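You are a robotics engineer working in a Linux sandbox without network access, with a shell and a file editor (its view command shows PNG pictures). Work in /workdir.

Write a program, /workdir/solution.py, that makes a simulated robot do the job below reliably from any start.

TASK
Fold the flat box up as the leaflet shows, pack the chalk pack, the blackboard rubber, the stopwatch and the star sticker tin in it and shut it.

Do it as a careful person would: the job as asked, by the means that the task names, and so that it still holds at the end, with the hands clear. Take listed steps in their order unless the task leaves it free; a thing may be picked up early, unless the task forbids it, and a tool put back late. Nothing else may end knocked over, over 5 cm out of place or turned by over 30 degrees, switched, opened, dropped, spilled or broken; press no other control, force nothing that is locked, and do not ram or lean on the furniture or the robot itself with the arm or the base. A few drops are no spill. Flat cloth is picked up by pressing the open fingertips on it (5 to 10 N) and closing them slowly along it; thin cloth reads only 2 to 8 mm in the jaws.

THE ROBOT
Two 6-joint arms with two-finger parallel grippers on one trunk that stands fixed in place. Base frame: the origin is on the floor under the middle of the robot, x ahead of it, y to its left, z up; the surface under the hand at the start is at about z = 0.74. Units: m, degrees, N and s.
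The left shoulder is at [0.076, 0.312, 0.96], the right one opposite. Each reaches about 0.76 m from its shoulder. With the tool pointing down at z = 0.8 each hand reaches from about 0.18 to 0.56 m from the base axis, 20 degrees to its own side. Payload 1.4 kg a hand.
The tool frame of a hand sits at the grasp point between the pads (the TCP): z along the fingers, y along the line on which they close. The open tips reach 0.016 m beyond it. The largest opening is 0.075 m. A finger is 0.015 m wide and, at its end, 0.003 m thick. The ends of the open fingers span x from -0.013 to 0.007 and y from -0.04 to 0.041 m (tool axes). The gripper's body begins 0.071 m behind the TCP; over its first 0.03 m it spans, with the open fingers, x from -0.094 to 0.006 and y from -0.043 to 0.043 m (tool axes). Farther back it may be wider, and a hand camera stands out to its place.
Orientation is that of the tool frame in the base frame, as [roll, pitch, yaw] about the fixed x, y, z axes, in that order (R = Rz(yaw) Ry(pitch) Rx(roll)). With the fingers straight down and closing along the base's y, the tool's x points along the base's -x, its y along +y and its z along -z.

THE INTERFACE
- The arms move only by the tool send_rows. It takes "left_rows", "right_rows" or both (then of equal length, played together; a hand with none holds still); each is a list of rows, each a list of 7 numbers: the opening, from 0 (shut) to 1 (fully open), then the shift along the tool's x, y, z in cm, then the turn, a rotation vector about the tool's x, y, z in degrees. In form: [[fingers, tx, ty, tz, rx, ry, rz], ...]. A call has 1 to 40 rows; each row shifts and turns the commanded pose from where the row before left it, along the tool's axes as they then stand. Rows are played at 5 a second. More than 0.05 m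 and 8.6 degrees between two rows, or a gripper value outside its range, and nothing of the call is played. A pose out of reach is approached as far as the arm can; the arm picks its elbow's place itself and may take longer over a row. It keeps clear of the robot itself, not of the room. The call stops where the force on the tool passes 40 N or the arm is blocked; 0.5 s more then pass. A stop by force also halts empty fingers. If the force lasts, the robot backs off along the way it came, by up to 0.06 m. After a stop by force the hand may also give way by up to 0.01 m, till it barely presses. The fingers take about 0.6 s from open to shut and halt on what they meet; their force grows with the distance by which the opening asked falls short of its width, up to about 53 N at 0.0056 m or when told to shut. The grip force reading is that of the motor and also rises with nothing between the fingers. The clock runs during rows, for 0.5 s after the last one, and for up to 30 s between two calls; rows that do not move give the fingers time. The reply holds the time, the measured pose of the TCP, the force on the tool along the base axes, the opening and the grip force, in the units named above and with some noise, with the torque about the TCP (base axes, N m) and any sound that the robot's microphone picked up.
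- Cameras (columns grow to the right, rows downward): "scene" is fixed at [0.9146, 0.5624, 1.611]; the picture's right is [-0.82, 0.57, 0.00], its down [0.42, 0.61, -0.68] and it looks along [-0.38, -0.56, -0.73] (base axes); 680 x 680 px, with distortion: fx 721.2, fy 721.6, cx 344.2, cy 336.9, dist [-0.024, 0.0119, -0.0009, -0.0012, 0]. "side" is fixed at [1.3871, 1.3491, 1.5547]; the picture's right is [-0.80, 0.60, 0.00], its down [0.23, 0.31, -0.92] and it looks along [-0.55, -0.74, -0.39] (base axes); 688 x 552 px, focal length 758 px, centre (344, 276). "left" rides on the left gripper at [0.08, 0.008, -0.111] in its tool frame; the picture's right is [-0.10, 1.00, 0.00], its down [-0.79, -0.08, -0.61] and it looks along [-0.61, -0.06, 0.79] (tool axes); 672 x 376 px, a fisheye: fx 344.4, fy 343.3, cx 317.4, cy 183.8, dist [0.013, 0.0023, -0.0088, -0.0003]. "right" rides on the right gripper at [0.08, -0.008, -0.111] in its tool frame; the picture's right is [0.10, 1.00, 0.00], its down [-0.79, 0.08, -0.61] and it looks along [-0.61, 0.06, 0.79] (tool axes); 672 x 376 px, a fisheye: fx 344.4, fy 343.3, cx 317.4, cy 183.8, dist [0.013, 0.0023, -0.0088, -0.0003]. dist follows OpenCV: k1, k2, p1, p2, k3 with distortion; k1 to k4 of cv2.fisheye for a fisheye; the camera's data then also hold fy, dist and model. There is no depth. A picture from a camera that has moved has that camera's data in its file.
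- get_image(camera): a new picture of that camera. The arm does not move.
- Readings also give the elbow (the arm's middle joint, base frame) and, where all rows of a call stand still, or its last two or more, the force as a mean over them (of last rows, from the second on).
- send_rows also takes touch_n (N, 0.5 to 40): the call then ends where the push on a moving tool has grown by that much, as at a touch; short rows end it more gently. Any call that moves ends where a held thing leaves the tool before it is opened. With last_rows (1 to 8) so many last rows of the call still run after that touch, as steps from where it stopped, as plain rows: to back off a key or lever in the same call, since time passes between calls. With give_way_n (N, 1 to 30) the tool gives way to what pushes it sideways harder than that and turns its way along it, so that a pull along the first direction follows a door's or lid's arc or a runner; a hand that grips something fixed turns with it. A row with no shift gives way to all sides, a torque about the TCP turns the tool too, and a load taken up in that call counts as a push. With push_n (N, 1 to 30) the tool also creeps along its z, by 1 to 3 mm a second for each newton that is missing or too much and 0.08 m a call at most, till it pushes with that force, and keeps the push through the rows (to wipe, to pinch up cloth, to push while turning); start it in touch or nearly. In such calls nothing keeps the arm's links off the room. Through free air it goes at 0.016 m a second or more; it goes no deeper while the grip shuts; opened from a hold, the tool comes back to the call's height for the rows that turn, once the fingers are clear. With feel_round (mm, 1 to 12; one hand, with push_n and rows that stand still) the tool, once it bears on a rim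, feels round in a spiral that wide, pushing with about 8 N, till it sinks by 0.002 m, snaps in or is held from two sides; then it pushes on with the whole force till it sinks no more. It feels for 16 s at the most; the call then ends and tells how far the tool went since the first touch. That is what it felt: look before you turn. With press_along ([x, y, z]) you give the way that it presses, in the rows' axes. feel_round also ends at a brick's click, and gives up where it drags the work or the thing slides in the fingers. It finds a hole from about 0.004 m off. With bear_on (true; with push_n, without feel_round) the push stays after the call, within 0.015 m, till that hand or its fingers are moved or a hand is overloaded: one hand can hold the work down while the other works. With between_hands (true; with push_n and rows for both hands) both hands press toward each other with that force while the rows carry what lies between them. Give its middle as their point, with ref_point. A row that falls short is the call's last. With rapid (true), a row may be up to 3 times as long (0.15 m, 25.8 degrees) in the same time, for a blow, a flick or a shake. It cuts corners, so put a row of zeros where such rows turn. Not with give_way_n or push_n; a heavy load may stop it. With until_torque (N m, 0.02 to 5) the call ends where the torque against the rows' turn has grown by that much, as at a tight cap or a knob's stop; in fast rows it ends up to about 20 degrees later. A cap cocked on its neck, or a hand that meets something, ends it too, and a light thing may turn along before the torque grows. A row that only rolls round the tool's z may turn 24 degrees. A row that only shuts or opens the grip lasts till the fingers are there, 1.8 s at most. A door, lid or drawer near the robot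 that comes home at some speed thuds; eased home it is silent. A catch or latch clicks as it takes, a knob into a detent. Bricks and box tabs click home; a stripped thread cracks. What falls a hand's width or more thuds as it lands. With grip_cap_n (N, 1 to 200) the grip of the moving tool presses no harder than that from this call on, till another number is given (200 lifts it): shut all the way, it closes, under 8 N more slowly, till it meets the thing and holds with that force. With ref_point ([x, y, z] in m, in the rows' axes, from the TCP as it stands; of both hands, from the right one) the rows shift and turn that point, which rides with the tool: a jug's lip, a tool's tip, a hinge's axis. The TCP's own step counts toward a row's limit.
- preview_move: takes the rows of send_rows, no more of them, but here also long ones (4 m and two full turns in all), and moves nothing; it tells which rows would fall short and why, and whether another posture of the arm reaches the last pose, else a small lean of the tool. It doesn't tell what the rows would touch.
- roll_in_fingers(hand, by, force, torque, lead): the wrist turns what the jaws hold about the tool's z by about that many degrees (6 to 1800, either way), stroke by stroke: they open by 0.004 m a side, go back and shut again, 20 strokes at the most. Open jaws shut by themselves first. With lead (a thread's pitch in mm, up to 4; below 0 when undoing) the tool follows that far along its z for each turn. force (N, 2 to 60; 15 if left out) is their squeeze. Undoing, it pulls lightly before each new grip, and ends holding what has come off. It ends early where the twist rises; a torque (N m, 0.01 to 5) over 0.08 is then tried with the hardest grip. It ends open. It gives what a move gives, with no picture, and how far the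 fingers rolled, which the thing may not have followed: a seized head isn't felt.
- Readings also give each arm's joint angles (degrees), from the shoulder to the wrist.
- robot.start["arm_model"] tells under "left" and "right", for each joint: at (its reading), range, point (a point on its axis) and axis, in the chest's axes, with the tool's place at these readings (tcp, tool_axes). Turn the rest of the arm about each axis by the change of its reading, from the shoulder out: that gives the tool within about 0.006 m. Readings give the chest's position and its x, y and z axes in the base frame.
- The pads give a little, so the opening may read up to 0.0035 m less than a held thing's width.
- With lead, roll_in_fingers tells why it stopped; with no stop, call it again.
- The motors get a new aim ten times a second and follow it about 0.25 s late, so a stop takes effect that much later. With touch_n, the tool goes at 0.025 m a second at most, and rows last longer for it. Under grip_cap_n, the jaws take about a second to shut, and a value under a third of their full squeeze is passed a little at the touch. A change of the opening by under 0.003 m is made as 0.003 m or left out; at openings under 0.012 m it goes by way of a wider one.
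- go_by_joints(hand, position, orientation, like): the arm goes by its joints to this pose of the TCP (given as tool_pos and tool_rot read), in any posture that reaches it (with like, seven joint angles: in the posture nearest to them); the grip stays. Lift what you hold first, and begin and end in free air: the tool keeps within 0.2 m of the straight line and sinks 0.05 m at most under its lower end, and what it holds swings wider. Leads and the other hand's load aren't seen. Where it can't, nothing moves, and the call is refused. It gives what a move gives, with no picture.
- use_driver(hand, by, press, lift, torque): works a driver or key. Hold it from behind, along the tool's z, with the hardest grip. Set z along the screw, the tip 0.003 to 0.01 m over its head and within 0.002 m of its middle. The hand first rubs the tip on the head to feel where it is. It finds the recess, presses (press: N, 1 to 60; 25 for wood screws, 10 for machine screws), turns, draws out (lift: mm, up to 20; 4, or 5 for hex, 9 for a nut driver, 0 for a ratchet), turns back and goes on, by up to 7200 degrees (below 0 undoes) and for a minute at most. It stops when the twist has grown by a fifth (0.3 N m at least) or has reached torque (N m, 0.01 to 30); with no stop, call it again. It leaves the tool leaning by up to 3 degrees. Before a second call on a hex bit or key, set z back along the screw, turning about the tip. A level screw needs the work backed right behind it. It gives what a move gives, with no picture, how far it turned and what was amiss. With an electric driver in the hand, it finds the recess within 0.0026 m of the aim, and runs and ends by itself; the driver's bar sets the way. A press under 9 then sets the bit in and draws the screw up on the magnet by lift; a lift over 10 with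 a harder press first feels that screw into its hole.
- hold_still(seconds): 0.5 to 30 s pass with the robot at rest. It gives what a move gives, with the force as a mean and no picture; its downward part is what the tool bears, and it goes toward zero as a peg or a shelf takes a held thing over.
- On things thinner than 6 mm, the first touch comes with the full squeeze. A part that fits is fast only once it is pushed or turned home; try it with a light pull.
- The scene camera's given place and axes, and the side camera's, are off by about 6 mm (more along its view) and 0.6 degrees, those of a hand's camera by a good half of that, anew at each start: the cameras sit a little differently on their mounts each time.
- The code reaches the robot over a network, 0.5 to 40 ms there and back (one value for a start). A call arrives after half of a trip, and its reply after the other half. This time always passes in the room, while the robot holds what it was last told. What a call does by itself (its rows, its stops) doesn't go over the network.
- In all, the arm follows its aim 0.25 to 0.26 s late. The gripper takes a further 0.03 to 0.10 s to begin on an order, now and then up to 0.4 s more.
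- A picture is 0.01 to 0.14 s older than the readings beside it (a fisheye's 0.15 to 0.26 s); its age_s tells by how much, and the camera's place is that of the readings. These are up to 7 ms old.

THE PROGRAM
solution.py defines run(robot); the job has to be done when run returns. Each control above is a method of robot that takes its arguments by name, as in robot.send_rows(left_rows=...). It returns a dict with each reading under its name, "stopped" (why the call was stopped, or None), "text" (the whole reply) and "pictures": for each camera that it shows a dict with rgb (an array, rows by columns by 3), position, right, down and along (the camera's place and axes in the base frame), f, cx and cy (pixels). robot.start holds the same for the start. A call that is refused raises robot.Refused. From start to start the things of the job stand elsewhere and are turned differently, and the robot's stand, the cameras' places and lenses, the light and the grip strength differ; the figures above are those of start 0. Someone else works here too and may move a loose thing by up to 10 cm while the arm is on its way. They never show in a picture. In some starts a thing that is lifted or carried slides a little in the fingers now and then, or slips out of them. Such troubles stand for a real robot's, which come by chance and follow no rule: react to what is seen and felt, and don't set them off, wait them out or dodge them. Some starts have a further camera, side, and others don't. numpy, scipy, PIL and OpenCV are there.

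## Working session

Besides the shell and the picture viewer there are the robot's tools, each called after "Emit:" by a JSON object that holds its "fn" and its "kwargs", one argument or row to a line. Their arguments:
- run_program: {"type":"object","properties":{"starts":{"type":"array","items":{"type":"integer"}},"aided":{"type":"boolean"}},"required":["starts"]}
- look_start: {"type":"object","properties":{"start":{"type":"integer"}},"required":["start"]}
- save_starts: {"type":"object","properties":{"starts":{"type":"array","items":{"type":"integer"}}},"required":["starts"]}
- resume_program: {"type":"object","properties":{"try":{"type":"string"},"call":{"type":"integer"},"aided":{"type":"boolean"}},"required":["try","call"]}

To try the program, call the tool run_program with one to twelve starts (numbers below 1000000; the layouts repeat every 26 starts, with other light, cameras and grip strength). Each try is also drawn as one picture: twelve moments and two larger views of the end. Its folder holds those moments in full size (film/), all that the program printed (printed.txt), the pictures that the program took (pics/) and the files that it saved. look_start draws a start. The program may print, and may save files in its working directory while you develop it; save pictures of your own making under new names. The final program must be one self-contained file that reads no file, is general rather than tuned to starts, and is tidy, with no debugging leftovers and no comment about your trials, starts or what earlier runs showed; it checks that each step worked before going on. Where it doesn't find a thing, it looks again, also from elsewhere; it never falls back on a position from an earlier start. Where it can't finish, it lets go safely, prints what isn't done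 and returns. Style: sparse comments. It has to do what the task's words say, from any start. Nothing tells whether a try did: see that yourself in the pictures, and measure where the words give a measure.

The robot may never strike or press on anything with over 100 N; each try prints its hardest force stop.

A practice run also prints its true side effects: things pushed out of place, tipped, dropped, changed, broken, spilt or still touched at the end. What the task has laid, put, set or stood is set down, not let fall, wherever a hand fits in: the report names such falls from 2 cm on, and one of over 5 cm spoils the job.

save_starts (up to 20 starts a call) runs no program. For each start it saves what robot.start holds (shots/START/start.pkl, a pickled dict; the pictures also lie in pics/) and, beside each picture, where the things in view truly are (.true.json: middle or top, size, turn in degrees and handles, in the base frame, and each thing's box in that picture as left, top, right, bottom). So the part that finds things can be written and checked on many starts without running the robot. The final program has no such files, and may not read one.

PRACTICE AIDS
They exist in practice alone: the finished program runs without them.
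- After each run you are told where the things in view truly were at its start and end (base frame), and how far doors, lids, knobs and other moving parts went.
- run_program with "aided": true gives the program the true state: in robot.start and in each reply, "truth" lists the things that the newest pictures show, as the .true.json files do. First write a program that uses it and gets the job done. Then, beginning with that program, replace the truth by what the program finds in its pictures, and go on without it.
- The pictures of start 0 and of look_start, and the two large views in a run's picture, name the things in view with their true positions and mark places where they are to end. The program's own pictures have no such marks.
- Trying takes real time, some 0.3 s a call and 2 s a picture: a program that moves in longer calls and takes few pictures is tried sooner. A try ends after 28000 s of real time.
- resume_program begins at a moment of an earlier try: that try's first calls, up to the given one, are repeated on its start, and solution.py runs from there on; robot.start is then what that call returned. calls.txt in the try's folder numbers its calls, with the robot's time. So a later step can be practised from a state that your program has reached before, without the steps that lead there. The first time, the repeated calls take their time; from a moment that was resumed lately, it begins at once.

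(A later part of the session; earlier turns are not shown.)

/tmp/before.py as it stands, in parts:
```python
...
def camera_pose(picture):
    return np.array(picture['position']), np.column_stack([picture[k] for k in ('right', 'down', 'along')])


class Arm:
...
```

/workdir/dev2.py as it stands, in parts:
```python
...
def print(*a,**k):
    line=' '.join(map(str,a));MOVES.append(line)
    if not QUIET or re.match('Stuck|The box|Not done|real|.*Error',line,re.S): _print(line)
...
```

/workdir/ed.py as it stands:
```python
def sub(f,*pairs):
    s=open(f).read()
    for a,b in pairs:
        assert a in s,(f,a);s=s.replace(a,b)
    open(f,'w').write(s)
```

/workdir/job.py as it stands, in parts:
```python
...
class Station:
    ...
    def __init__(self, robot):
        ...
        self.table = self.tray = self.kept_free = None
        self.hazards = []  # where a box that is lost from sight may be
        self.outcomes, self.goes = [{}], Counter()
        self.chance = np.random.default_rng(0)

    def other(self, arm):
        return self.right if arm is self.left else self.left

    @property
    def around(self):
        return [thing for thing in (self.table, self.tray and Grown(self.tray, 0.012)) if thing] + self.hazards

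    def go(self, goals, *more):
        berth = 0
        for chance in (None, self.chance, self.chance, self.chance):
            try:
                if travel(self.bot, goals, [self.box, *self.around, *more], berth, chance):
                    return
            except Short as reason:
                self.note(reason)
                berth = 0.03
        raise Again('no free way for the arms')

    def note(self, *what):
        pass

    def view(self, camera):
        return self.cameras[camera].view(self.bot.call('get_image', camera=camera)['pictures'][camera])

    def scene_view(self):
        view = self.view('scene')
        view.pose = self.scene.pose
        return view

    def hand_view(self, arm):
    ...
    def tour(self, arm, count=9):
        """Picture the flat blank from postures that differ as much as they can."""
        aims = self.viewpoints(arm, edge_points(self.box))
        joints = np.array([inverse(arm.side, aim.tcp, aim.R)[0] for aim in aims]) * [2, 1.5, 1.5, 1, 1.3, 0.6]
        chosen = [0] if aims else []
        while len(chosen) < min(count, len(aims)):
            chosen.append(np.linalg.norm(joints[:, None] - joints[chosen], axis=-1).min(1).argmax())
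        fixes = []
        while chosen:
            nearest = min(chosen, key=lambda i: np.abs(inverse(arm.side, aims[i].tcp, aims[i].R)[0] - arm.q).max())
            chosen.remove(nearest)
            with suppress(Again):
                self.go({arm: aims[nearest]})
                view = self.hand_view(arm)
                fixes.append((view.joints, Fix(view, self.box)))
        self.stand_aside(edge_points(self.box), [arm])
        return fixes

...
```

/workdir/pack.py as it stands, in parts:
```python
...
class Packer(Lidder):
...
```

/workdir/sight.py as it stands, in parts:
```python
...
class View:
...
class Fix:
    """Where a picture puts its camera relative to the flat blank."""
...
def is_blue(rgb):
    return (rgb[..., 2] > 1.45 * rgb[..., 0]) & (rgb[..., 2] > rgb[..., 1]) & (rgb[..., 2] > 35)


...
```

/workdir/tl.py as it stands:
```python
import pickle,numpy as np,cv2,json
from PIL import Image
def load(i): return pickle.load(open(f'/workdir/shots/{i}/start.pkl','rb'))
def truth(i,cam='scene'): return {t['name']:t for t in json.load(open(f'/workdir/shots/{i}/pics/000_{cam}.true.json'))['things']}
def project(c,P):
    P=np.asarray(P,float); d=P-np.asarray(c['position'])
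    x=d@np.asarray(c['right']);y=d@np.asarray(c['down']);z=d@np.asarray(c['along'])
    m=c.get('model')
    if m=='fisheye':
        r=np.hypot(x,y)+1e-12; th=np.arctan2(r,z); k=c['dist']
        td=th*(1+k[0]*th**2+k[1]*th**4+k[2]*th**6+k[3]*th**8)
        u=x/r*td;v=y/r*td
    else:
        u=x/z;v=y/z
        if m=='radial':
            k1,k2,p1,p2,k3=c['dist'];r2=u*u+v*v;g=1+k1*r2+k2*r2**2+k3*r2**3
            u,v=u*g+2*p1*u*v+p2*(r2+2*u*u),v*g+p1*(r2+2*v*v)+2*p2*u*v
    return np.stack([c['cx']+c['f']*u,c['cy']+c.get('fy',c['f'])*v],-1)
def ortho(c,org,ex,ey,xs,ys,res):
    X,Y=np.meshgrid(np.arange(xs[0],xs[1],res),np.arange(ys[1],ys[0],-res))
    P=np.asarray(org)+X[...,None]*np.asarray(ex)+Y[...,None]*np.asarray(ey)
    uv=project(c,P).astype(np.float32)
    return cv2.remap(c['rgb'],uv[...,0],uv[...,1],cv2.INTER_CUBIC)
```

View /workdir/runs/110_start124/film.png

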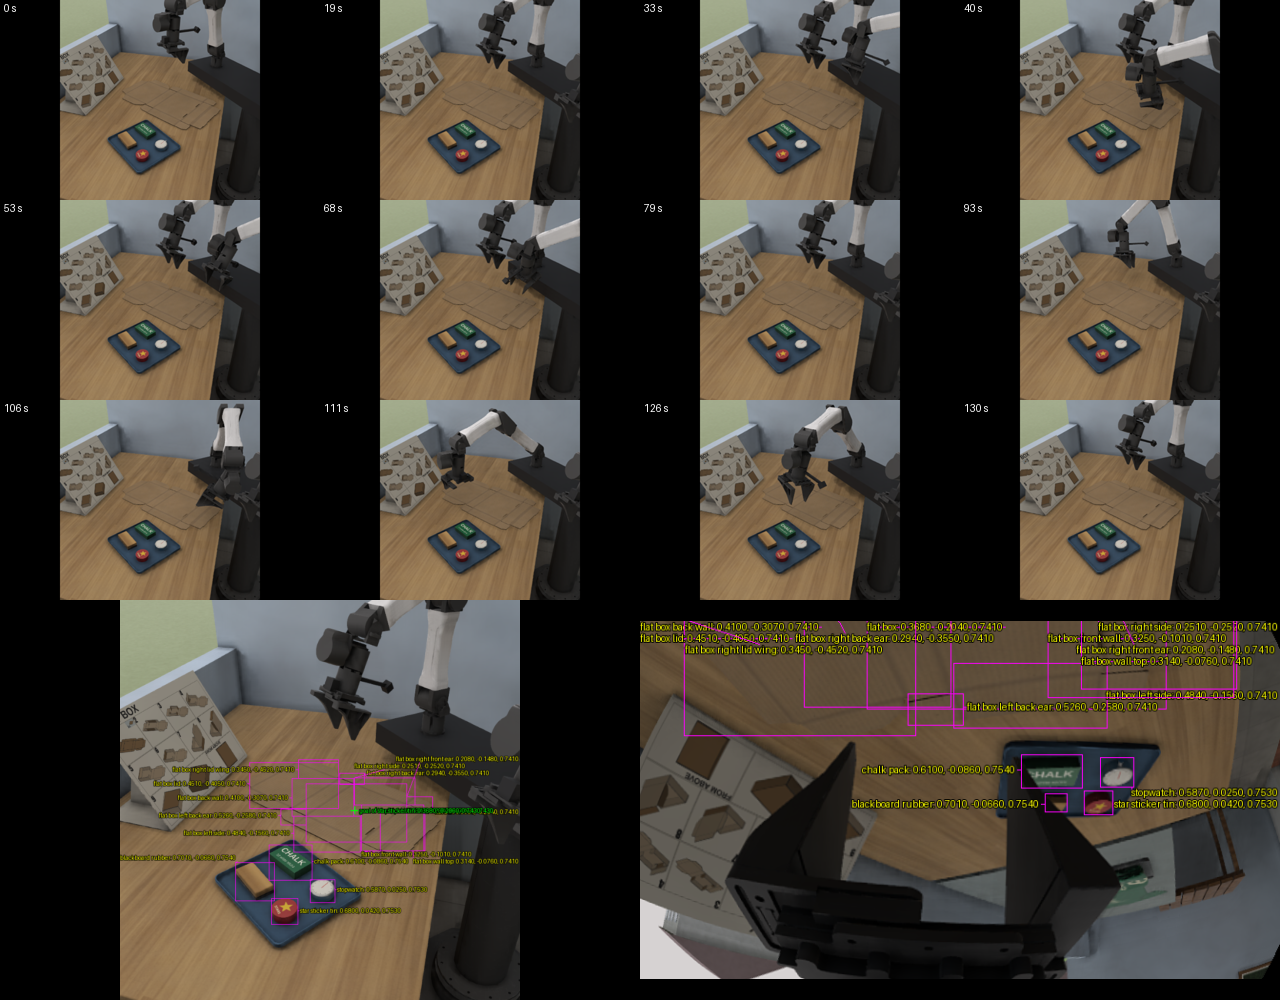

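```bash
cd /workdir && cat sight.py
```

```text
# ---------------------------------------------------------------- seeing the box

HALF_OUTLINES = {
    'side': [(150.8, -83), (150.8, 83)],
    'front ear': [(149.5, -84), (149, -125), (139, -142), (104.5, -142), (104.5, -86)],
    'back ear': [(104.5, 86), (104.5, 138.5), (140, 138.5), (149, 122), (149.5, 84)],
    'wing': [(99, 142), (117.5, 154), (137.8, 186), (137.8, 274), (99, 289)],
    'front': [(102, -88), (102, -135)],
    'inner': [(98.5, -143), (96.5, -190.5), (75, -190.5), (39, -193), (0, -190.5)],
    'back': [(102, 88), (102, 135)],
    'tuck': [(92, 300), (82, 338.5), (0, 338.5)],
}
NAMES = list(PANELS)
EXTENTS = np.array([PANELS[name][3] for name in NAMES], float)


def _edges():
    """Short pieces of the blank's cut edges and creases: panel, the panel hinged there, middle, way along, way out."""
    lines = [('base', 'base', (s * 41, -79.5), (s * 72, -79.5)) for s in (-1, 1)]
    for name, (parent, out, distance, (x0, x1, y0, y1)) in PANELS.items():
        if parent:
            ends = [(out[0] * distance, y) for y in (y0, y1)] if out[0] else [(x, out[1] * distance) for x in (x0, x1)]
            lines.append((parent, name, *ends))
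    for part, half in HALF_OUTLINES.items():
        for s, side in ((-1, 'left'), (1, 'right')):
            name = part if part in PANELS else f'{side} {part}'
            lines += [(name, None, (s * a[0], a[1]), (s * b[0], b[1])) for a, b in zip(half, half[1:])]
    pieces = []
    for name, hinged, a, b in lines:
        a, b = np.array([*a, MID]), np.array([*b, MID])
        n = max(1, round(np.linalg.norm(b - a) / 14))
        out = np.cross(unit(b - a), Z)
        out *= np.sign(out[:2] @ (a[:2] - EXTENTS[NAMES.index(name)].reshape(2, 2).mean(1))) * (hinged is None)
        pieces += [(NAMES.index(name), NAMES.index(hinged or name), a + (b - a) * (i + 0.5) / n, unit(b - a), out)
                   for i in range(n)]
    beside_slots = [piece[2][1] == -86.5 and 32 < abs(piece[2][0]) < 80 for piece in pieces]
    return (np.array(column)[~np.array(beside_slots)] for column in zip(*pieces))


OWNER, HINGED, SPOTS, TANGENTS, OUTWARD = _edges()
IS_CUT = OUTWARD.any(1)
PITCH = 0.5  # mm between the samples of a profile across an edge


def panel_frames(box):
    return tuple(np.array(part) for part in zip(*(box.frame(name) for name in NAMES)))


def family(name):
    return [name] + [kin for child in NAMES if PANELS[child][0] == name for kin in family(child)]


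def belongs(names):
    return np.isin(OWNER, [NAMES.index(name) for name in names])


def edge_points(box, names=NAMES):
    R, t = panel_frames(box)
    return (np.einsum('nij,nj->ni', R[OWNER], SPOTS * MM) + t[OWNER])[belongs(names)]


def sample(image, uv):
    flat = np.clip(uv, -9, 9999).reshape(-1, uv.shape[-2], 2).astype(np.float32)
    values = cv2.remap(image, flat, None, cv2.INTER_LINEAR, borderValue=(np.nan,) * 3)
    return values.reshape(uv.shape[:-1] + image.shape[2:])


def credit(strength):
    """How much an edge response of about 1 or more speaks for an edge there; nothing where the view is blocked."""
    return np.nan_to_num(strength / (1 + np.abs(strength)) - 0.4)


class View:
    def __init__(self, picture):
        self.lens = picture
        self.pose = camera_pose(picture)
        self.rgb = picture['rgb'].astype(np.float32)
        self.soft = cv2.GaussianBlur(self.rgb, (0, 0), 1.5)
        self.warm = self.soft[..., 0] > 1.15 * self.soft[..., 2] + 5
        size, self.play = (11, 0.5) if picture.get('model') == 'fisheye' else (5, 0.06)
        self.foreign = cv2.morphologyEx((~self.warm).astype(np.uint8), cv2.MORPH_OPEN, np.ones((size, size)))
        self.near_card = cv2.dilate(1 - self.foreign, np.ones((7, 7))).astype(np.float32)
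        self.tone = self.card_tone = self.tone_without(self.foreign)

    def tone_without(self, mask):
        tone = np.log(self.rgb + 10)
        tone[cv2.dilate(mask, np.ones((5, 5))) > 0] = np.nan
        return tone

    def hidden_by(self, balls, radii):
        """Take only these balls to block the view, and whatever else isn't card or wood to lie behind the box."""
        offsets, mask = (balls - self.pose[0]) @ self.pose[1], np.zeros_like(self.foreign)
        sizes = 1.1 * self.lens['f'] * np.arcsin(np.minimum(radii / np.linalg.norm(offsets, axis=1), 1))
        for uv, size in zip(self.project(balls)[offsets[:, 2] > 0], sizes[offsets[:, 2] > 0]):
            cv2.circle(mask, uv.astype(int).tolist(), int(size), 1, -1)
        self.tone = self.tone_without(self.foreign * mask)
        return self

    def moved(self, by=0, w=(0, 0, 0)):
        view = copy.copy(self)
        view.pose = self.pose[0] + by, spin(w) @ self.pose[1]
        return view

    def project(self, points, pose=None):
        position, axes = pose or self.pose
        x, y, z = np.moveaxis((points - position) @ axes, -1, 0)
        k = [*self.lens.get('dist', ()), 0, 0, 0, 0, 0]
        if self.lens.get('model') == 'fisheye':
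            r = np.hypot(x, y) + 1e-12
            a = np.minimum(np.arctan2(r, z), 1.5)
            gain = a * np.polyval([k[3], k[2], k[1], k[0], 1], a * a) / r
            u, v = x * gain, y * gain
        else:
            x, y = np.clip(np.array([x, y]) / np.maximum(z, 1e-3), -1.2, 1.2)
            r = x * x + y * y
            gain = np.polyval([k[4], k[1], k[0], 1], r)
            u = x * gain + 2 * k[2] * x * y + k[3] * (r + 2 * x * x)
            v = y * gain + k[2] * (r + 2 * y * y) + 2 * k[3] * x * y
        return np.stack([self.lens['cx'] + self.lens['f'] * u, self.lens['cy'] + self.lens.get('fy', self.lens['f']) * v], -1)

    def shows(self, points):
        uv = self.project(points)
        return ((uv > 4) & (uv < np.array(self.rgb.shape[1::-1]) - 5)).all(-1)


class Camera:
    """Evens out a camera's colour cast and brightness by how the wooden top has looked in its first pictures."""

    WOOD = np.array([140, 119, 89])

    def __init__(self):
        self.woods = []

    def learn(self, view):
        points = table_grid((0.22, -0.4), (45, 70), 0.01).reshape(-1, 3)
        points = points[view.shows(points) & ((points - view.pose[0]) @ view.pose[1][:, 2] > 0.05)]
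        if len(points) > 300:
            colours = sample(view.soft, view.project(points)[None])[0]
            colours = colours[colours[:, 0] >= 0.6 * np.percentile(colours[:, 0], 90)]
            warmer = colours[np.argsort(colours[:, 0] / (colours[:, 2] + 1))][len(colours) // 2:]
            self.woods.append(np.median(warmer, 0))

    def view(self, picture):
        if len(self.woods) < 10:
            self.learn(View(picture))
        return View(dict(picture, rgb=picture['rgb'] * self.WOOD / np.median(self.woods or [self.WOOD], 0)))


class Edges:
    """The pieces of edge that a view should show of a box, with what the picture holds across each of them."""

    def __init__(self, view, box, chosen=True, in_picture=True):
        self.view = view
        R, t = panel_frames(box)
        eye = np.einsum('nij,ni->nj', R, view.pose[0] - t) / MM
        sight = unit(eye[OWNER] - SPOTS)
        spots = SPOTS + Z * (MID * np.sign(sight[:, 2]) * ((sight * OUTWARD).sum(1) < 0.15))[:, None]
        points = np.einsum('nij,nj->ni', R[OWNER], spots * MM) + t[OWNER]
        near = np.einsum('kij,nki->nkj', R, points[:, None] - t) / MM
        share = (MID - near[..., 2]) / (eye[:, 2] - near[..., 2] + 1e-9)
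        hit = (near + share[..., None] * (eye - near))[..., :2]
        hidden = ((hit > EXTENTS[:, ::2] + 1) & (hit < EXTENTS[:, 1::2] - 1)).all(-1) & (share > 0.008)
        slant = np.linalg.norm(np.cross(sight, TANGENTS), axis=1)
        is_line = ~IS_CUT & (np.einsum('ni,ni->n', R[OWNER, :, 2], R[HINGED, :, 2]) > 0.85)
        shown = ~hidden.any(1) & (slant > 0.35) & ~(is_line & (np.abs(sight[:, 2]) < 0.4 * slant))
        self.index = np.flatnonzero(chosen & shown & (view.shows(points) | (not in_picture)))
        self.spots, self.points, self.owner = spots[self.index], points[self.index], OWNER[self.index]
        self.tangents = np.einsum('nij,nj->ni', R[self.owner], TANGENTS[self.index])
        self.is_line = is_line[self.index]
        self.is_face = ((sight * OUTWARD).sum(1) > 0.35)[self.index]
        self.uv = view.project(self.points)
        self.along = view.project(self.points + self.tangents * MM) - self.uv
        self.normal = unit(self.along[:, ::-1] * [1, -1])
        across = unit(np.cross(self.tangents, self.points - view.pose[0]))
        self.scale = np.abs(((view.project(self.points + across * MM) - self.uv) * self.normal).sum(1))

    def strength(self, reach):
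        """Edge response up to `reach` mm to either side: a dark band for an open crease, else flutes or a change of colour."""
        n = round(reach / PITCH)
        if not len(self.index):
            return np.zeros((0, 2 * n + 1))
        across = np.arange(-n - 18, n + 19)[:, None, None] * PITCH * (self.normal * self.scale[:, None])[:, None, None]
        uv = self.uv[:, None, None] + across + np.linspace(-6, 6, 7)[:, None] * self.along[:, None, None]
        strips = sample(self.view.tone, np.swapaxes(uv, 1, 2))
        profile, ripple = strips.mean(1), strips.mean(3).std(1)

        def blur(values, mm, order=0):
            return ndimage.gaussian_filter1d(values, mm / PITCH, 1, order, truncate=2.3)

        band = (blur(profile, 4) - blur(profile, 2)).mean(2) / 0.008
        change = blur(np.sqrt((blur(profile, 1.1, 1) ** 2).mean(2)), 1.2) / 0.007
        flutes = np.maximum(blur(ripple, 1.3) - blur(ripple, 4), 0) / 0.006
        change = np.where(self.is_face[:, None], 0.8 * blur(change, 1) + flutes, change)
        near_card = sample(self.view.near_card, uv[:, :, 3])
        return (np.where(self.is_line[:, None], band, change) * near_card)[:, 18:-18]

    def shares(self):
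        """Pieces that fall on one another in the picture share what it shows there."""
        apart = self.uv[:, None] - self.uv
        across = np.abs((apart * self.normal).sum(-1)) < 3 * self.scale
        along = np.abs((apart * self.along).sum(-1)) < 7 * (self.along ** 2).sum(1)
        return 1 / (across & along & (np.abs(self.normal @ self.normal.T) > 0.95)).sum(0).clip(1)

    def match(self, reach):
        strength = self.strength(reach)
        self.seen = np.isfinite(strength).mean(1) > 0.6
        strength = np.nan_to_num(strength)
        rows, n = np.arange(len(strength)), strength.shape[1] // 2
        best = (strength * (1 - 0.4 * np.linspace(-1, 1, 2 * n + 1) ** 2))[:, 1:-1].argmax(1) + 1
        a, b, c = (strength[rows, best + i] for i in (-1, 0, 1))
        self.offset = (best - n + np.clip(0.5 * (a - c) / np.minimum(a - 2 * b + c, -1e-6), -2, 2)) * PITCH
        self.found = self.seen & (b > 0.7) & (np.abs(self.offset) < reach - PITCH)
        self.weight = self.found * self.shares() * np.minimum(b / 2, 1) / np.hypot(0.8, 0.4 / self.scale)
        return self

    def shifts(self, points=None, pose=None):
        uv = self.view.project(self.points if points is None else points, pose)
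        return ((uv - self.uv) * self.normal).sum(1) / self.scale

    def misses(self, points=None, pose=None):
        return (self.shifts(points, pose) - self.offset) * self.weight

    def carried(self, frames):
        R, t = frames
        return np.einsum('nij,nj->ni', R[self.owner], self.spots * MM) + t[self.owner]


def table_grid(corner, shape, cell, height=TABLE):
    i, j = np.mgrid[:shape[0], :shape[1]]
    return np.stack([corner[0] + i * cell, corner[1] + j * cell, np.full(shape, height)], -1)


def search(view, box, radius, yaws, cell=0.002):
    """Slide and turn the box's low edges over the picture as it lies on the table; gives the best place."""
    n, border = round(radius / cell), round(0.42 / cell)
    corner = box.origin[:2] - (n + border) * cell
    image = sample(view.card_tone, view.project(table_grid(corner, (2 * (n + border) + 1,) * 2, cell, TABLE + 0.003)))
    blocked = cv2.dilate(np.isnan(image[..., 0]).astype(np.uint8), np.ones((7, 7))) > 0
    image = np.nan_to_num(image)
    i, j = np.mgrid[-6:7, -6:7] * cell / MM
    maps = {}
    for k in range(18):
        c, s = heading(10 * k)[:2]
        across, window = j * c - i * s, np.exp(-0.5 * ((i * c + j * s) / 5) ** 2)
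        narrow, wide, fine = (w / w.sum() for w in (window * np.exp(-0.5 * (across / mm) ** 2) for mm in (2.3, 4.6, 1.6)))
        band = cv2.filter2D(image.mean(2), -1, wide - narrow) / 0.008
        change = np.sqrt((cv2.filter2D(image, -1, fine * across / 1.6 ** 2) ** 2).mean(2)) / 0.012
        for is_line, strength in ((True, band), (False, change)):
            maps[k, is_line] = cv2.blur(np.where(blocked, 0, credit(strength) + 0.2 * is_line), (2, 2)).astype(np.float32)
    best = -np.inf, box
    eye = view.pose[0]
    for yaw in yaws:
        turned = box.at(box.origin, box.yaw + yaw)
        edges = Edges(view, turned, in_picture=False)
        ends = np.array([edges.points, edges.points + edges.tangents * MM])
        ends = eye + (ends - eye) * ((eye[2] - TABLE - 0.003) / (eye[2] - ends[..., 2:]))
        bins = np.rint(np.degrees(np.arctan2(*(ends[1] - ends[0]).T[1::-1])) / 10).astype(int) % 18
        cells = np.rint((ends[0, :, :2] - box.origin[:2]) / cell).astype(int)
        low = (edges.points[:, 2] < TABLE + 0.06) & (np.abs(cells) < border).all(1)
        total = np.zeros((2 * n + 1,) * 2, np.float32)
        for (a, b), k, is_line in zip(cells[low] + border, bins[low], edges.is_line[low]):
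            total += maps[k, is_line][a:a + 2 * n + 1, b:b + 2 * n + 1]
        if total.max() > best[0]:
            shift = (np.array(np.unravel_index(total.argmax(), total.shape)) - n) * cell
            best = total.max(), box.at(box.origin + [*shift, 0], turned.yaw)
    return best


def search_roughly(view, box, radius, yaws):
    """The same for a camera that isn't calibrated yet; a slight error of scale would spoil the match."""
    return max((search(view.moved(up * Z), box, radius, yaws) for up in (0, -0.016, 0.016)), key=lambda fit: fit[0])[1]


def soften(misses, scale):
    return np.sign(misses) * scale * np.sqrt(np.log1p((misses / scale) ** 2))


def shifted(box, d):
    """The box moved by mm along the table and turned by degrees."""
    return box.at(box.origin + [d[0] * MM, d[1] * MM, 0], box.yaw + d[2])


def best_shift(views, box, chosen, reach=60):
    grid = np.mgrid[-30:31:2, -30:31:2, -9:9.1:1].reshape(3, -1).T
    total = -((grid / [12, 12, 4]) ** 2).sum(1)
    for view in views:
        edges = Edges(view, box, chosen)
        credits = ndimage.maximum_filter1d(credit(edges.strength(reach)), 3, 1)
        credits[:, [0, -1]] = 0
        slopes = np.array([edges.shifts(edges.carried(panel_frames(shifted(box, d)))) for d in np.eye(3)])
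        for row, slope in zip(credits, slopes.T):
            total += row.take(np.rint((grid @ slope + reach) / PITCH).astype(int), mode='clip')
    return shifted(box, grid[total.argmax()])


def evidence(views, box, chosen=True):
    edges = [Edges(view, box, chosen) for view in views]
    return sum(credit(e.strength(1)).max(1, initial=-1) @ e.shares() for e in edges)


def best_angle(views, box, name, doubt, chosen):
    """The fold's likeliest angle, and by how much rival angles leave it in doubt."""
    angles = box.angles[name] + np.arange(-2 * doubt, 2 * doubt + 1, 1.5 if name in ('back', 'lid') else 2.5)
    angles = angles[(angles > (-65 if 'ear' in name else -6)) & (angles < {'inner': 100, 'back': 92, 'lid': 94}.get(name, 125))]
    surprise = 0.4 * ((angles - box.angles[name]) / doubt) ** 2
    scores = [evidence(views, box.folded({name: angle}), chosen) for angle in angles] - surprise
    best = angles[scores.argmax()]
    return box.folded({name: best}), np.sqrt(np.average((angles - best) ** 2, weights=np.exp(1.5 * (scores - scores.max()))))


def refine(views, box, doubts, chosen):
    """Fit the box's place and folds to the nearest edges, with a little play in each camera's aim."""
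    prior = np.r_[20, 20, 6, list(doubts.values()), np.repeat([view.play for view in views], 3)]
    first = 3 + len(doubts)

    def model(d):
        return shifted(box, d).folded({name: box.angles[name] + change for name, change in zip(doubts, d[3:])})

    def aimed(d):
        return [view.moved(w=np.radians(w)) for view, w in zip(views, d[first:].reshape(-1, 3))]

    def misses(d):
        frames = panel_frames(model(d))
        return np.concatenate([soften(e.misses(e.carried(frames), view.pose), reach / 3) / 2
                               for e, view in zip(edges, aimed(d))] + [d / prior])

    d = np.zeros(len(prior))
    for reach in (7, 4, 3):
        edges = [Edges(view, model(d), chosen).match(reach) for view in aimed(d)]
        fit = least_squares(misses, d, xtol=1e-3, ftol=1e-3, max_nfev=8)
        d = fit.x
    spread = np.sqrt(np.diag(np.linalg.inv(fit.jac.T @ fit.jac)))
    share = sum(e.found.sum() for e in edges) / (20 + sum(e.seen.sum() for e in edges))
    return aimed(d), model(d), share, {'place': spread[:2].max(), **dict(zip(doubts, spread[3:]))}


def track(views, box, doubts):
    """Fit the box to the views; `doubts` has the degrees by which folds may be off.

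    Gives the box, the evidence for it, the share of its edges that were found, and how far off each fold may still be.
    """
    def settled(names):
        return ~belongs([kin for name in names for kin in family(name)])

    unsure, rivals = [name for name in NAMES if name in doubts], {}
    box = best_shift(views, box, settled(unsure))
    aimed, box = refine(views, box, {}, settled(unsure))[:2]
    for i, name in enumerate(unsure):
        box, rivals[name] = best_angle(aimed, box, name, doubts[name], settled(unsure[i + 1:]))
    folds = {name: doubts.get(name, 2) for name in NAMES if box.angles[name] and name != 'top'}
    aimed, box, share, spread = refine(views, box, folds, True)
    return box, evidence(aimed, box), share, {**spread, **{name: max(spread.get(name, 0), rivals[name]) for name in unsure}}


# ---------------------------------------------------------------- calibration

SCENE_DOUBT = np.array([0.008] * 3 + [0.011] * 3)
HAND_DOUBT = np.array([0.015] * 3 + [0.07] * 3)
ARM_DOUBT = np.array([0.03] * 6 + [0.004] * 3 + [0.006] * 3 + [1e-4, 0.001, 0.002, 0.01, 0.03, 0.01])
FINGERTIPS = np.array([[7, -38.5, 11.5], [7, 38.5, 11.5]]) * MM


def resect(view, box, doubt, reaches):
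    """Move the camera till the flat blank's edges fit; gives the number found and the pose's covariance."""
    position, axes = view.pose
    d = np.zeros(6)

    def pose(d):
        return position + d[:3], spin(d[3:]) @ axes

    for reach in reaches:
        edges = Edges(view, box).match(reach)
        fit = least_squares(lambda d: np.r_[soften(edges.misses(pose=pose(d)), reach / 3) / 2, d / doubt], d,
                            x_scale=0.01, max_nfev=12)
        d = fit.x
        view.pose = pose(d)
    return edges, np.linalg.inv(fit.jac.T @ fit.jac)


class Fix:
    """Where a picture puts its camera relative to the flat blank."""

    def __init__(self, view, box):
        self.view, self.given = view, view.pose
        box = search(view, box, 0.05, np.arange(-9, 10, 1.5))[1]
        (position, axes), points, fits = view.pose, Edges(view, box).points, []
        pivot = points.sum(0) / max(len(points), 1)
        for zoom, *tilt in product((1, 0.92, 1.08), (0, -0.07, 0.07), (0, -0.07, 0.07)):
            Q = spin([*tilt, 0])
            view.pose = pivot + zoom * Q @ (position - pivot), Q @ axes
            edges, covariance = resect(view, box, HAND_DOUBT, (12, 9, 6, 4, 3))
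            fits.append((evidence([view], box), edges, covariance, view.pose))
            if edges.found.sum() > 0.87 * edges.seen.sum():
                break
        _, edges, self.covariance, view.pose = max(fits, key=lambda fit: fit[0])
        self.good = edges.found.sum() > max(30, 0.6 * edges.seen.sum())
        self.position, self.axes = box.R.T @ (view.pose[0] - box.origin), box.R.T @ view.pose[1]

    def errors(self, box, pose, doubt):
        turned = unspin(pose[1] @ (box.R @ self.axes).T)
        root = np.linalg.cholesky(self.covariance + np.diag(doubt ** 2))
        return np.linalg.solve(root, np.r_[pose[0] - box.origin - box.R @ self.position, turned])


def find_fingertips(views, guesses):
    """The open fingers stay put in a hand camera's pictures while the bright table changes behind them."""
    image = cv2.GaussianBlur(np.percentile([view.rgb[..., 0] for view in views], 70, 0), (0, 0), 0.7)
    found = []
    for corner in guesses.astype(int) - [30, 32]:
        patch = cv2.resize(image[corner[1]:corner[1] + 70, corner[0]:corner[0] + 60], None, fx=4, fy=4)
        labels = ndimage.label(patch < (np.median(patch[:32]) + np.percentile(patch[-40:], 10)) / 2)[0]
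        rows, columns = np.nonzero(labels == np.bincount(labels[-4:].ravel(), minlength=2)[1:].argmax() + 1)
        if not len(rows) or rows.min() < 32:
            return None
        found.append(corner + [columns[rows < rows.min() + 8].mean() / 4 - 0.375, rows.min() / 4 - 0.5])
    return np.array(found)


def calibrate(box, scene, fixes):
    """Find the arms' errors and the blank's true place together; `fixes` has each arm's joint angles and fix per picture."""
    tips = {}
    for arm, own in fixes.items():
        views = [fix.view for _, fix in own]
        tips[arm] = find_fingertips(views, views[0].project(FINGERTIPS, arm.mounted(np.zeros(18))))

    def misses(x):
        place = shifted(box, x[:3])
        out = [scene.errors(place, scene.given, SCENE_DOUBT)]
        for (arm, own), errors in zip(fixes.items(), x[3:].reshape(2, 18) * ARM_DOUBT):
            poses = zip(*arm.camera(np.array([q for q, _ in own]), errors))
            out += [soften(fix.errors(place, pose, np.array([0.001] * 3 + [0.004] * 3)), 2)
                    for (_, fix), pose in zip(own, poses) if fix.good]
            if tips[arm] is not None:
                out.append(soften((own[0][1].view.project(FINGERTIPS, arm.mounted(errors)) - tips[arm]).ravel() / 0.7, 3))
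        return np.concatenate(out + [x[3:]])

    fit = least_squares(misses, np.zeros(39), ftol=1e-4, max_nfev=40)
    for arm, errors in zip(fixes, fit.x[3:].reshape(2, 18) * ARM_DOUBT):
        arm.errors = errors
    return shifted(box, fit.x[:3])


# ---------------------------------------------------------------- the table and what stands on it


def is_blue(rgb):
    return (rgb[..., 2] > 1.45 * rgb[..., 0]) & (rgb[..., 2] > rgb[..., 1]) & (rgb[..., 2] > 35)


class Table:
    """The top as the pictures show it. What lies beyond its far part, the leaflet above all, counts as tall."""

    CELL, CORNER = 0.005, np.array([0, -0.9])

    def __init__(self, views, box, tray):
        grid = table_grid(self.CORNER, (220, 360), self.CELL)
        votes = np.zeros(grid.shape[:2])
        for view in views:
            red = view.soft[..., 0]
            wood = red > 1.35 * view.soft[..., 2]
            top = wood & (red > 0.62 * np.percentile(red * wood, 90)) | is_blue(view.soft)
            vote = (2.0 * top - (~top & (view.soft.max(2) > 90))).astype(np.float32)
            votes += np.nan_to_num(sample(vote, view.project(grid))) * (unit(view.pose[0] - grid)[..., 2] > 0.4)
        blank = (np.abs(box.local(grid)[..., :2] - [0, 73]) < [160, 275]).all(-1)
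        labels = ndimage.label(ndimage.binary_opening((votes > 0) | blank | (tray.distance(grid) < 0.015), iterations=3))[0]
        top = ndimage.binary_fill_holes(labels == np.bincount(labels.ravel(), minlength=2)[1:].argmax() + 1)
        bare = ndimage.binary_opening(top & ~blank, iterations=2) | (np.linalg.norm(grid - box.origin, axis=-1) < 0.08)
        hull = cv2.convexHull(np.argwhere(bare)[:, ::-1].astype(np.int32))
        hull = cv2.fillConvexPoly(np.zeros(top.shape, np.uint8), hull, 1)
        self.inset = (ndimage.distance_transform_edt(hull) - ndimage.distance_transform_edt(1 - hull)) * self.CELL
        self.right_end = grid[top][:, 1].min()
        far = (np.hypot(grid[..., 0], grid[..., 1]) > 0.62) & (grid[..., 0] > 0.5 + 0.2 * grid[..., 1])
        self.clearance = ndimage.distance_transform_edt(top | ~far) * self.CELL

    def _read(self, chart, points):
        cells = (points[..., :2] - self.CORNER).reshape(-1, 2).T / self.CELL
        return ndimage.map_coordinates(chart, cells, order=1, mode='nearest').reshape(points.shape[:-1])

    def support(self, points):
        return self._read(self.inset, points)

    def distance(self, points):
        clearance = self._read(self.clearance, points)
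        return clearance + 0.25 * (points[..., 2] - TABLE) * np.minimum(clearance / 0.02, 1)


class Thing:
    """An upright block or disc, known by its colour. `origin` is the middle of its underside.

    `patch` is the coloured part: its share of the width, and the height at which it begins.
    """

    def __init__(self, size, colour, is_round=False, patch=(1, 0)):
        self.size, self.colour, self.is_round, self.patch = np.array(size, float), colour, is_round, patch
        self.origin, self.yaw = TABLE * Z, 0

    def at(self, origin, yaw):
        thing = copy.copy(self)
        thing.origin, thing.yaw = np.array(origin, float), yaw
        return thing

    def point(self, p):
        return self.origin + np.asarray(p, float) @ turn(Z, self.yaw).T * MM

    def outline(self, share=1, bottom=0):
        ring = np.array([heading(a)[:2] for a in range(0, 360, 15)])
        if not self.is_round:
            ring /= np.abs(ring).max(1, keepdims=True)
        return self.point([(*(share * self.size[:2] / 2 * spot), z) for spot in ring for z in (bottom, self.size[2])])

    def distance(self, points):
        p = np.abs((points - self.origin) @ turn(Z, self.yaw) / MM - Z * self.size[2] / 2)
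        if self.is_round:
            p = np.stack([np.hypot(p[..., 0], p[..., 1]), 0 * p[..., 0], p[..., 2]], -1)
        return np.linalg.norm(np.maximum(p - self.size / 2, 0), axis=-1) * MM

    def fitted(self, views, radius, yaws, cell):
        """Where its silhouette best covers its colour, and how well: up to 1, for each view that shows it whole."""
        n, half = round(radius / cell), round((np.hypot(*self.size[:2]) / 2 + 40) * MM / cell)
        height = self.origin[2] + self.size[2] * MM
        grid = table_grid(self.origin[:2] - (n + half) * cell, (2 * (n + half) + 1,) * 2, cell, height)
        charts = [np.nan_to_num(sample(self.colour(view).astype(np.float32), view.project(grid))) for view in views]
        best = -np.inf, self
        for yaw in yaws:
            points, total = self.at(self.origin, self.yaw + yaw).outline(*self.patch), 0
            for view, chart in zip(views, charts):
                eye = view.pose[0]
                shadow = eye + (points - eye) * ((eye[2] - height) / (eye[2] - points[:, 2:]))
                hull = cv2.convexHull(np.rint(16 * ((shadow - self.origin)[:, 1::-1] / cell + half)).astype(np.int32))
                shape = cv2.fillConvexPoly(np.zeros((2 * half + 1,) * 2, np.float32), hull, 1, shift=4)
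                rim = shape - cv2.GaussianBlur(shape, (0, 0), 0.008 / cell)
                total = total + cv2.matchTemplate(chart, rim / np.abs(rim).sum(), cv2.TM_CCORR)
            if total.max() > best[0]:
                shift = (np.array(np.unravel_index(total.argmax(), total.shape)) - n) * cell
                best = total.max(), self.at(self.origin + [*shift, 0], self.yaw + yaw)
        return best

    def found(self, views, radius, turns=90):
        """The thing at its place within `radius` of here, and how sure that is."""
        thing = self.fitted(views, radius, [0] if self.is_round else range(-turns, turns, 5), 0.004)[1]
        score, thing = thing.fitted(views, 0.012, [0] if self.is_round else np.arange(-4, 4.1, 1), 0.001)
        return thing, score


TRAY = Thing((240, 210, 12), lambda view: 1.0 * is_blue(view.soft) - view.warm)
```

```bash
cd /workdir; grep -n "\.rgb\|\.soft\|\.warm\|\.lens\b\|\.foreign\|lenses" core.py plan.py sight.py job.py fold.py lid.py pack.py main.py dev2.py | cut -c1-190; cat t2.py; sed -n 60,100p mock2.py
```

```text
sight.py:77:        self.lens = picture
sight.py:79:        self.rgb = picture['rgb'].astype(np.float32)
sight.py:80:        self.soft = cv2.GaussianBlur(self.rgb, (0, 0), 1.5)
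sight.py:81:        self.warm = self.soft[..., 0] > 1.15 * self.soft[..., 2] + 5
sight.py:83:        self.foreign = cv2.morphologyEx((~self.warm).astype(np.uint8), cv2.MORPH_OPEN, np.ones((size, size)))
sight.py:84:        self.near_card = cv2.dilate(1 - self.foreign, np.ones((7, 7))).astype(np.float32)
sight.py:85:        self.tone = self.card_tone = self.tone_without(self.foreign)
sight.py:88:        tone = np.log(self.rgb + 10)
sight.py:94:        offsets, mask = (balls - self.pose[0]) @ self.pose[1], np.zeros_like(self.foreign)
sight.py:95:        sizes = 1.1 * self.lens['f'] * np.arcsin(np.minimum(radii / np.linalg.norm(offsets, axis=1), 1))
sight.py:98:        self.tone = self.tone_without(self.foreign * mask)
sight.py:109:        k = [*self.lens.get('dist', ()), 0, 0, 0, 0, 0]
sight.py:110:        if self.lens.get('model') == 'fisheye':
sight.py:121:        return np.stack([self.lens['cx'] + self.lens['f'] * u, self.lens['cy'] + self.lens.get('fy', self.lens['f']) * v], -1)
sight.py:125:        return ((uv > 4) & (uv < np.array(self.rgb.shape[1::-1]) - 5)).all(-1)
sight.py:140:            colours = sample(view.soft, view.project(points)[None])[0]
sight.py:409:    image = cv2.GaussianBlur(np.percentile([view.rgb[..., 0] for view in views], 70, 0), (0, 0), 0.7)
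sight.py:461:            red = view.soft[..., 0]
sight.py:462:            wood = red > 1.35 * view.soft[..., 2]
sight.py:463:            top = wood & (red > 0.62 * np.percentile(red * wood, 90)) | is_blue(view.soft)
sight.py:464:            vote = (2.0 * top - (~top & (view.soft.max(2) > 90))).astype(np.float32)
sight.py:547:TRAY = Thing((240, 210, 12), lambda view: 1.0 * is_blue(view.soft) - view.warm)
job.py:69:        self.lenses = {arm: View(robot.start['pictures'][arm.name]) for arm in self.arms}
job.py:113:        lens, counts = self.lenses[arm], []
job.py:116:            u, v = (lens.project(points, pose) / lens.rgb.shape[1::-1]).T
pack.py:8:    tint = view.soft @ [1, -2, 1] / (view.soft.sum(-1) + 15)
pack.py:25:    least = view.soft.min(-1)
pack.py:26:    bright = least > 1.5 * np.median(least[view.warm | is_blue(view.soft)])
pack.py:32:    tan, red = view.warm & (np.abs(redness(view)) < 0.12), np.log(view.soft[..., 0] + 10)
pack.py:33:    known = 1.0 * (tan | is_blue(view.soft))
pack.py:55:    return angles[np.nan_to_num(sample(view.rgb[..., 1], view.project(points)).mean(1), nan=255).argmin()]
dev2.py:49:    d={k:v for k,v in vars(job).items() if k not in('hazards','bot','arms','left','right','lenses','scene','table')}
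dev2.py:78:        LOG.append(dict(n=P.n,views=[(v.lens,v.pose) for v in views],balls=[getattr(v,'balls',None) for v in views],prior=plain(box),doubts=dict(doubts),truth='flat box' in P.trut
o=j.tray;j.shift_tray(j.tray_aside);j.walls();j.lid_flaps();j.pack();j.close();j.withdraw();j.out+=f' home {j.tray_home is None} '+I([*(j.tray.origin-o.origin)[:2]*1000,j.tray.yaw-o.yaw])
        def holds(s,*a): return True
        def set_down(s,*a): Base.set_down(s,*a);return 50
        def note(s,*w):
            if w[0] in('tray','guide') or w[0] in ITEMS: s.out+=' '+w[0][0]+I(1000*np.array(w[1:]))
            if len(w)==1 and 'nearly' not in str(w[0]): s.out+=f' !{str(w[0])[:50]}'
        def room_at(s,*a): s.evals+=1;return Base.room_at(s,*a)
        def carry(s,g): s.out+='c';Base.carry(s,g)
        def drag(s,g): s.out+='d';Base.drag(s,g)
        def achieve(s,what,step,*a,**k):
            def step2():
                for r in step(): s.last=r;yield r
            s.bot.robot.least=.008 if 'lock' in what else .0025;s.out+=' |'+''.join(x[0] for x in what.split()[-3:] if x not in('the','in','up'));s.last=-9;o=s.box
            try: Base.achieve(s,what,step2,*a,**k)
            finally: s.out+=(' B%.0f%s'%min(BENDS) if BENDS and min(BENDS)[0]<19 else '');BENDS.clear();s.out+=(f' {1000*s.last:.0f}' if s.last>-9 else '')+(I([*s.box.origin[:2]*1000,s.box.yaw]) if np.linalg.norm(o.origin-s.box.origin)>.001 else '')
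    j=J(Mock(n));j.box,j.tray,j.table=layout(n);j.right.wall=-.49 if n==18 else -.75;j.go({a:parking(a)[1] for a in j.arms});Thing.found=lambda s,*a:(s,1);T={}
    for c in('side','left','right','scene'):
        with suppress(Exception): T.update(truth(n,c))
    j.tray0=j.tray;j.items={k:t.at([*T[k]['centre'][:2],.744],T[k]['yaw']+90*(k=='stopwatch')) for k,t in ITEMS.items()};return j
WALLS={**dict.fromkeys(FRONT+('left side','right side','left back ear','right back ear'),90)}
def walled(j): j.box=Box([.383,-.155,.74],-132).folded(WALLS)
def lidded(j): j.box=Box([.35,-.1,.74],-84).folded({**WALLS,'back':41,'lid':18,'left wing':72,'right wing':76,'tuck':103})
def rich(x):
    if isinstance(x,tuple) and x and isinstance(x[0],str):
        return Box(*x[1:]) if x[0]=='Box' else Aim(**x[1]) if x[0]=='Aim' else {'tray':TRAY,**ITEMS}[x[1]].at(*x[2:]) if x[0]=='Thing' else x
    if isinstance(x,dict): return {k:rich(v) for k,v in x.items()}
    if isinstance(x,list): return [rich(v) for v in x]
    return x
def state(j,run,call):
    d=pickle.load(open(f'/workdir/runs/{run}/state.pkl','rb'));st=rich(pickle.loads(d['states'][call]));vars(j).update(st['job']);j.goes=Counter(j.goes);j.tray=TRAY.at(*st['job']['tray']);vars(j.table).update(d['table'])
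    for a,v in zip(j.arms,st['arms']): vars(a).update(v);j.bot.robot.st[a.name]=[*a.command,a.aim.width/.075]
    j.bot.reply=j.bot.robot.reply()
def one(n):
    t0=time.time();j=make(n)
    try: exec(sys.argv[1],dict(globals(),j=j,n=n))
    except (GiveUp,Again) as e: j.out+=f' GIVEUP {e}'
    except Exception: j.out+=traceback.format_exc()[-400:]
    return f'{n}:{j.out} [{j.bot.robot.n}c {j.evals}e {time.time()-t0:.0f}s]'
if __name__=='__main__':
    with Pool(2) as p:
        for r in p.imap(one,[int(a) for a in sys.argv[2:]] or range(26)): print(r,flush=True)
```

```bash
cd /workdir && export OMP_NUM_THREADS=1 OPENBLAS_NUM_THREADS=1 && python - <<'E'
from ed import sub
sub('sight.py',
("""    def __init__(self, picture):
        self.lens = picture
        self.pose = camera_pose(picture)
        self.rgb = picture['rgb'].astype(np.float32)
        self.soft = cv2.GaussianBlur(self.rgb, (0, 0), 1.5)
        self.warm = self.soft[..., 0] > 1.15 * self.soft[..., 2] + 5
""","""    def __init__(self, picture, gain=1):
        self.lens, self.gain = picture, np.float32(gain)
        self.pose, self.size = camera_pose(picture), np.array(picture['rgb'].shape[1::-1])
"""),
("""    def tone_without(self, mask):
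""","""    @property
    def rgb(self):
        return self.lens['rgb'].astype(np.float32) * self.gain

    @property
    def soft(self):
        return cv2.GaussianBlur(self.rgb, (0, 0), 1.5)

    @property
    def warm(self):
        red, _, blue = cv2.split(self.soft)
        return red > 1.15 * blue + 5

    def shelve(self):
        \"\"\"Free the memory that only the search for edges needs.\"\"\"
        del self.foreign, self.near_card, self.tone, self.card_tone

    def tone_without(self, mask):
"""),
("(uv < np.array(self.rgb.shape[1::-1]) - 5)","(uv < self.size - 5)"),
("return View(dict(picture, rgb=picture['rgb'] * self.WOOD / np.median(self.woods or [self.WOOD], 0)))","return View(picture, self.WOOD / np.median(self.woods or [self.WOOD], 0))"),
("np.percentile([view.rgb[..., 0] for view in views], 70, 0)","np.percentile([view.rgb[..., 0].copy() for view in views], 70, 0)"),
("""            red = view.soft[..., 0]
            wood = red > 1.35 * view.soft[..., 2]
            top = wood & (red > 0.62 * np.percentile(red * wood, 90)) | is_blue(view.soft)
            vote = (2.0 * top - (~top & (view.soft.max(2) > 90))).astype(np.float32)
""","""            rgb = view.soft
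            red, wood = rgb[..., 0], rgb[..., 0] > 1.35 * rgb[..., 2]
            top = wood & (red > 0.62 * np.percentile(red * wood, 90)) | is_blue(rgb)
            vote = (2.0 * top - (~top & (rgb.max(2) > 90))).astype(np.float32)
"""),
)
sub('job.py',
("lens.rgb.shape[1::-1]","lens.size"),
("""                fixes.append((view.joints, Fix(view, self.box)))
""","""                fixes.append((view.joints, Fix(view, self.box)))
                view.shelve()
"""),
)
sub('dev2.py',("views=[(v.lens,v.pose) for v in views]","views=[(dict(v.lens,rgb=np.clip(v.rgb,0,255).round().astype(np.uint8)),v.pose) for v in views]"))
sub('mem.py',("print('base',rss());job=Packer(R());","print('base',rss());job=Packer(R())\nfor a in job.arms: a.mount=Arm(type('B',(),dict(reply=load(st%26))),a.name).mount\n"))
E
sed -n 1,60p pack.py; python fin.py; python mem.py 110_start124 2>&1 | tail; python mem.py 110_start118 | tail -3
```

```text
# ---------------------------------------------------------------- the things to pack


def redness(view):
    """Near 0 for wood, card, the tray and all that is grey; green is below 0."""
    tint = view.soft @ [1, -2, 1] / (view.soft.sum(-1) + 15)
    return tint - np.median(tint)


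def solid(mask):
    return 2.0 * ndimage.binary_fill_holes(cv2.morphologyEx(mask.astype(np.uint8), cv2.MORPH_CLOSE, np.ones((5, 5))))


def shows_red(view):
    return solid(redness(view) > 0.14)


def shows_green(view):
    return solid(redness(view) < -0.1)


def shows_white(view):
    least = view.soft.min(-1)
    bright = least > 1.5 * np.median(least[view.warm | is_blue(view.soft)])
    return solid(bright & (least > 0.68 * cv2.dilate(least, np.ones((13, 13)))))


def shows_tan(view):
    """Wood that is brighter than the tray, the table or the shadows beside it. Grey tells nothing."""
    tan, red = view.warm & (np.abs(redness(view)) < 0.12), np.log(view.soft[..., 0] + 10)
    known = 1.0 * (tan | is_blue(view.soft))
    usual = cv2.GaussianBlur(red * known, (0, 0), 14) / (cv2.GaussianBlur(known, (0, 0), 14) + 1e-6)
    return np.where(known, tan * np.clip(1 + (red - usual) / 0.07, 0, 2), 1)


ITEMS = {
    'star sticker tin': Thing((50, 50, 19), shows_red, is_round=True),
    'stopwatch': Thing((50, 50, 18), shows_white, is_round=True, patch=(0.92, 18)),
    'blackboard rubber': Thing((90, 42, 21), shows_tan, patch=(1, 15)),
    'chalk pack': Thing((88, 48, 20), shows_green),
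}
SLOTS = dict(zip(ITEMS, [(55, 35), (54, -27), (-37, 36), (-37, -28)]))
TRAY_FLOOR = 0.004
LEANS = np.array([-20, -10, 0, 10, 19, 28, 36, 44])
LIFT, STAND_OFF = 0.066 * Z, 0.068
PAD = np.array([-0.003, 0, 0.0075])


def crown_of(watch, view):
    """The stopwatch's hand points at its crown, which the fingers have to spare."""
    angles = np.arange(0, 360, 6)
    points = watch.origin + 0.018 * Z + np.array([heading(a) for a in angles])[:, None] * np.arange(7, 19)[:, None] * MM
    return angles[np.nan_to_num(sample(view.rgb[..., 1], view.project(points)).mean(1), nan=255).argmin()]


def riding(thing, old, new):
    turned = new.yaw - old.yaw
    return thing.at(new.origin + turn(Z, turned) @ (thing.origin - old.origin), thing.yaw + turned)
2607 lines; long: []
base 103
search_roughly 11.5s 139 238
Table 0.1s 163 238
search_roughly 3.6s 167 238
calibrate 1.0s 194 238
Table 0.6s 184 238
survey 184 238 [ 0.37454238 -0.19783445  0.74      ] 203.3728585328065 [ 0.654 -0.017  0.74 ] -78.0
calibrate 0.8s 194 242
Table 0.5s 185 242
survey 185 242 [ 0.35955143 -0.11177092  0.74      ] 228.1804983092723 [0.553 0.122 0.74 ] 48.0
```

```bash
cd /workdir && export OMP_NUM_THREADS=1 OPENBLAS_NUM_THREADS=1 && python - <<'E'
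import glob
for r in sorted(glob.glob('runs/110_*'))+['runs/105_start99','runs/106_start99','runs/107_start99','runs/108_start99']:
    c=[l.split() for l in open(r+'/calls.txt')];t=[float(x[1]) for x in c];k=[x[3] for x in c]
    if r.startswith('runs/110'):
        idx=[i for i in range(5,len(c)-3) if k[i]=='hold_still' and 1.9<t[i]-t[i-1]<2.6]
    else: idx=[i for i in range(646,652) if k[i]=='hold_still' or (r[7] in '56' and i==648)]
    for i in idx: print(r[5:],i+1,[(k[j][:4],round(t[j]-t[j-1],1)) for j in range(i-3,i+3)])
E
( /usr/bin/time -v python mock2.py "$(cat t2.py)" 20 2>&1 | grep -E "^20|Maximum res" | cut -c1-600 )
```

```text
110_start118 693 [('send', 6.6), ('prev', 0.2), ('send', 1.8), ('hold', 2.4), ('prev', 0.3), ('send', 2.4)]
110_start118 856 [('prev', 0.2), ('send', 1.3), ('get_', 0.2), ('hold', 2.0), ('get_', 0.2), ('hold', 1.3)]
110_start119 750 [('prev', 0.2), ('send', 2.6), ('get_', 0.2), ('hold', 2.4), ('get_', 0.2), ('hold', 1.4)]
110_start119 798 [('send', 7.1), ('prev', 0.3), ('send', 2.1), ('hold', 2.4), ('prev', 0.2), ('send', 2.4)]
110_start120 713 [('send', 6.5), ('prev', 0.3), ('send', 1.6), ('hold', 2.4), ('prev', 0.3), ('send', 2.3)]
110_start120 748 [('send', 6.5), ('prev', 0.3), ('send', 1.7), ('hold', 2.5), ('prev', 0.2), ('send', 2.5)]
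110_start121 813 [('get_', 0.3), ('hold', 1.3), ('get_', 0.2), ('hold', 2.4), ('get_', 0.2), ('prev', 5.8)]
110_start121 1052 [('send', 6.5), ('prev', 0.2), ('send', 1.7), ('hold', 2.4), ('prev', 0.2), ('send', 2.5)]
110_start121 1249 [('send', 1.9), ('prev', 0.2), ('send', 5.7), ('hold', 2.2), ('get_', 0.2), ('prev', 0.3)]
110_start122 786 [('send', 1.4), ('prev', 0.2), ('send', 2.5), ('hold', 2.2), ('get_', 0.2), ('prev', 0.3)]
110_start122 798 [('send', 6.5), ('prev', 0.2), ('send', 1.9), ('hold', 2.4), ('prev', 0.3), ('send', 2.3)]
110_start123 696 [('send', 6.6), ('prev', 0.2), ('send', 2.0), ('hold', 2.4), ('prev', 0.2), ('send', 2.4)]
110_start125 215 [('hold', 1.7), ('prev', 0.2), ('send', 1.0), ('hold', 1.9), ('hold', 30.7), ('prev', 0.4)]
110_start125 691 [('send', 7.3), ('prev', 0.2), ('send', 1.7), ('hold', 2.5), ('prev', 0.2), ('send', 2.4)]
105_start99 649 [('prev', 0.0), ('send', 5.2), ('prev', 0.0), ('send', 6.5), ('prev', 0.1), ('send', 2.1)]
106_start99 649 [('prev', 0.0), ('send', 5.2), ('prev', 0.0), ('send', 6.5), ('prev', 0.0), ('send', 2.2)]
107_start99 652 [('send', 6.5), ('prev', 0.1), ('send', 2.1), ('hold', 5.5), ('prev', 0.1), ('send', 2.1)]
108_start99 652 [('send', 7.0), ('prev', 0.1), ('send', 1.7), ('hold', 1.5), ('prev', 0.0), ('send', 2.2)]
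```

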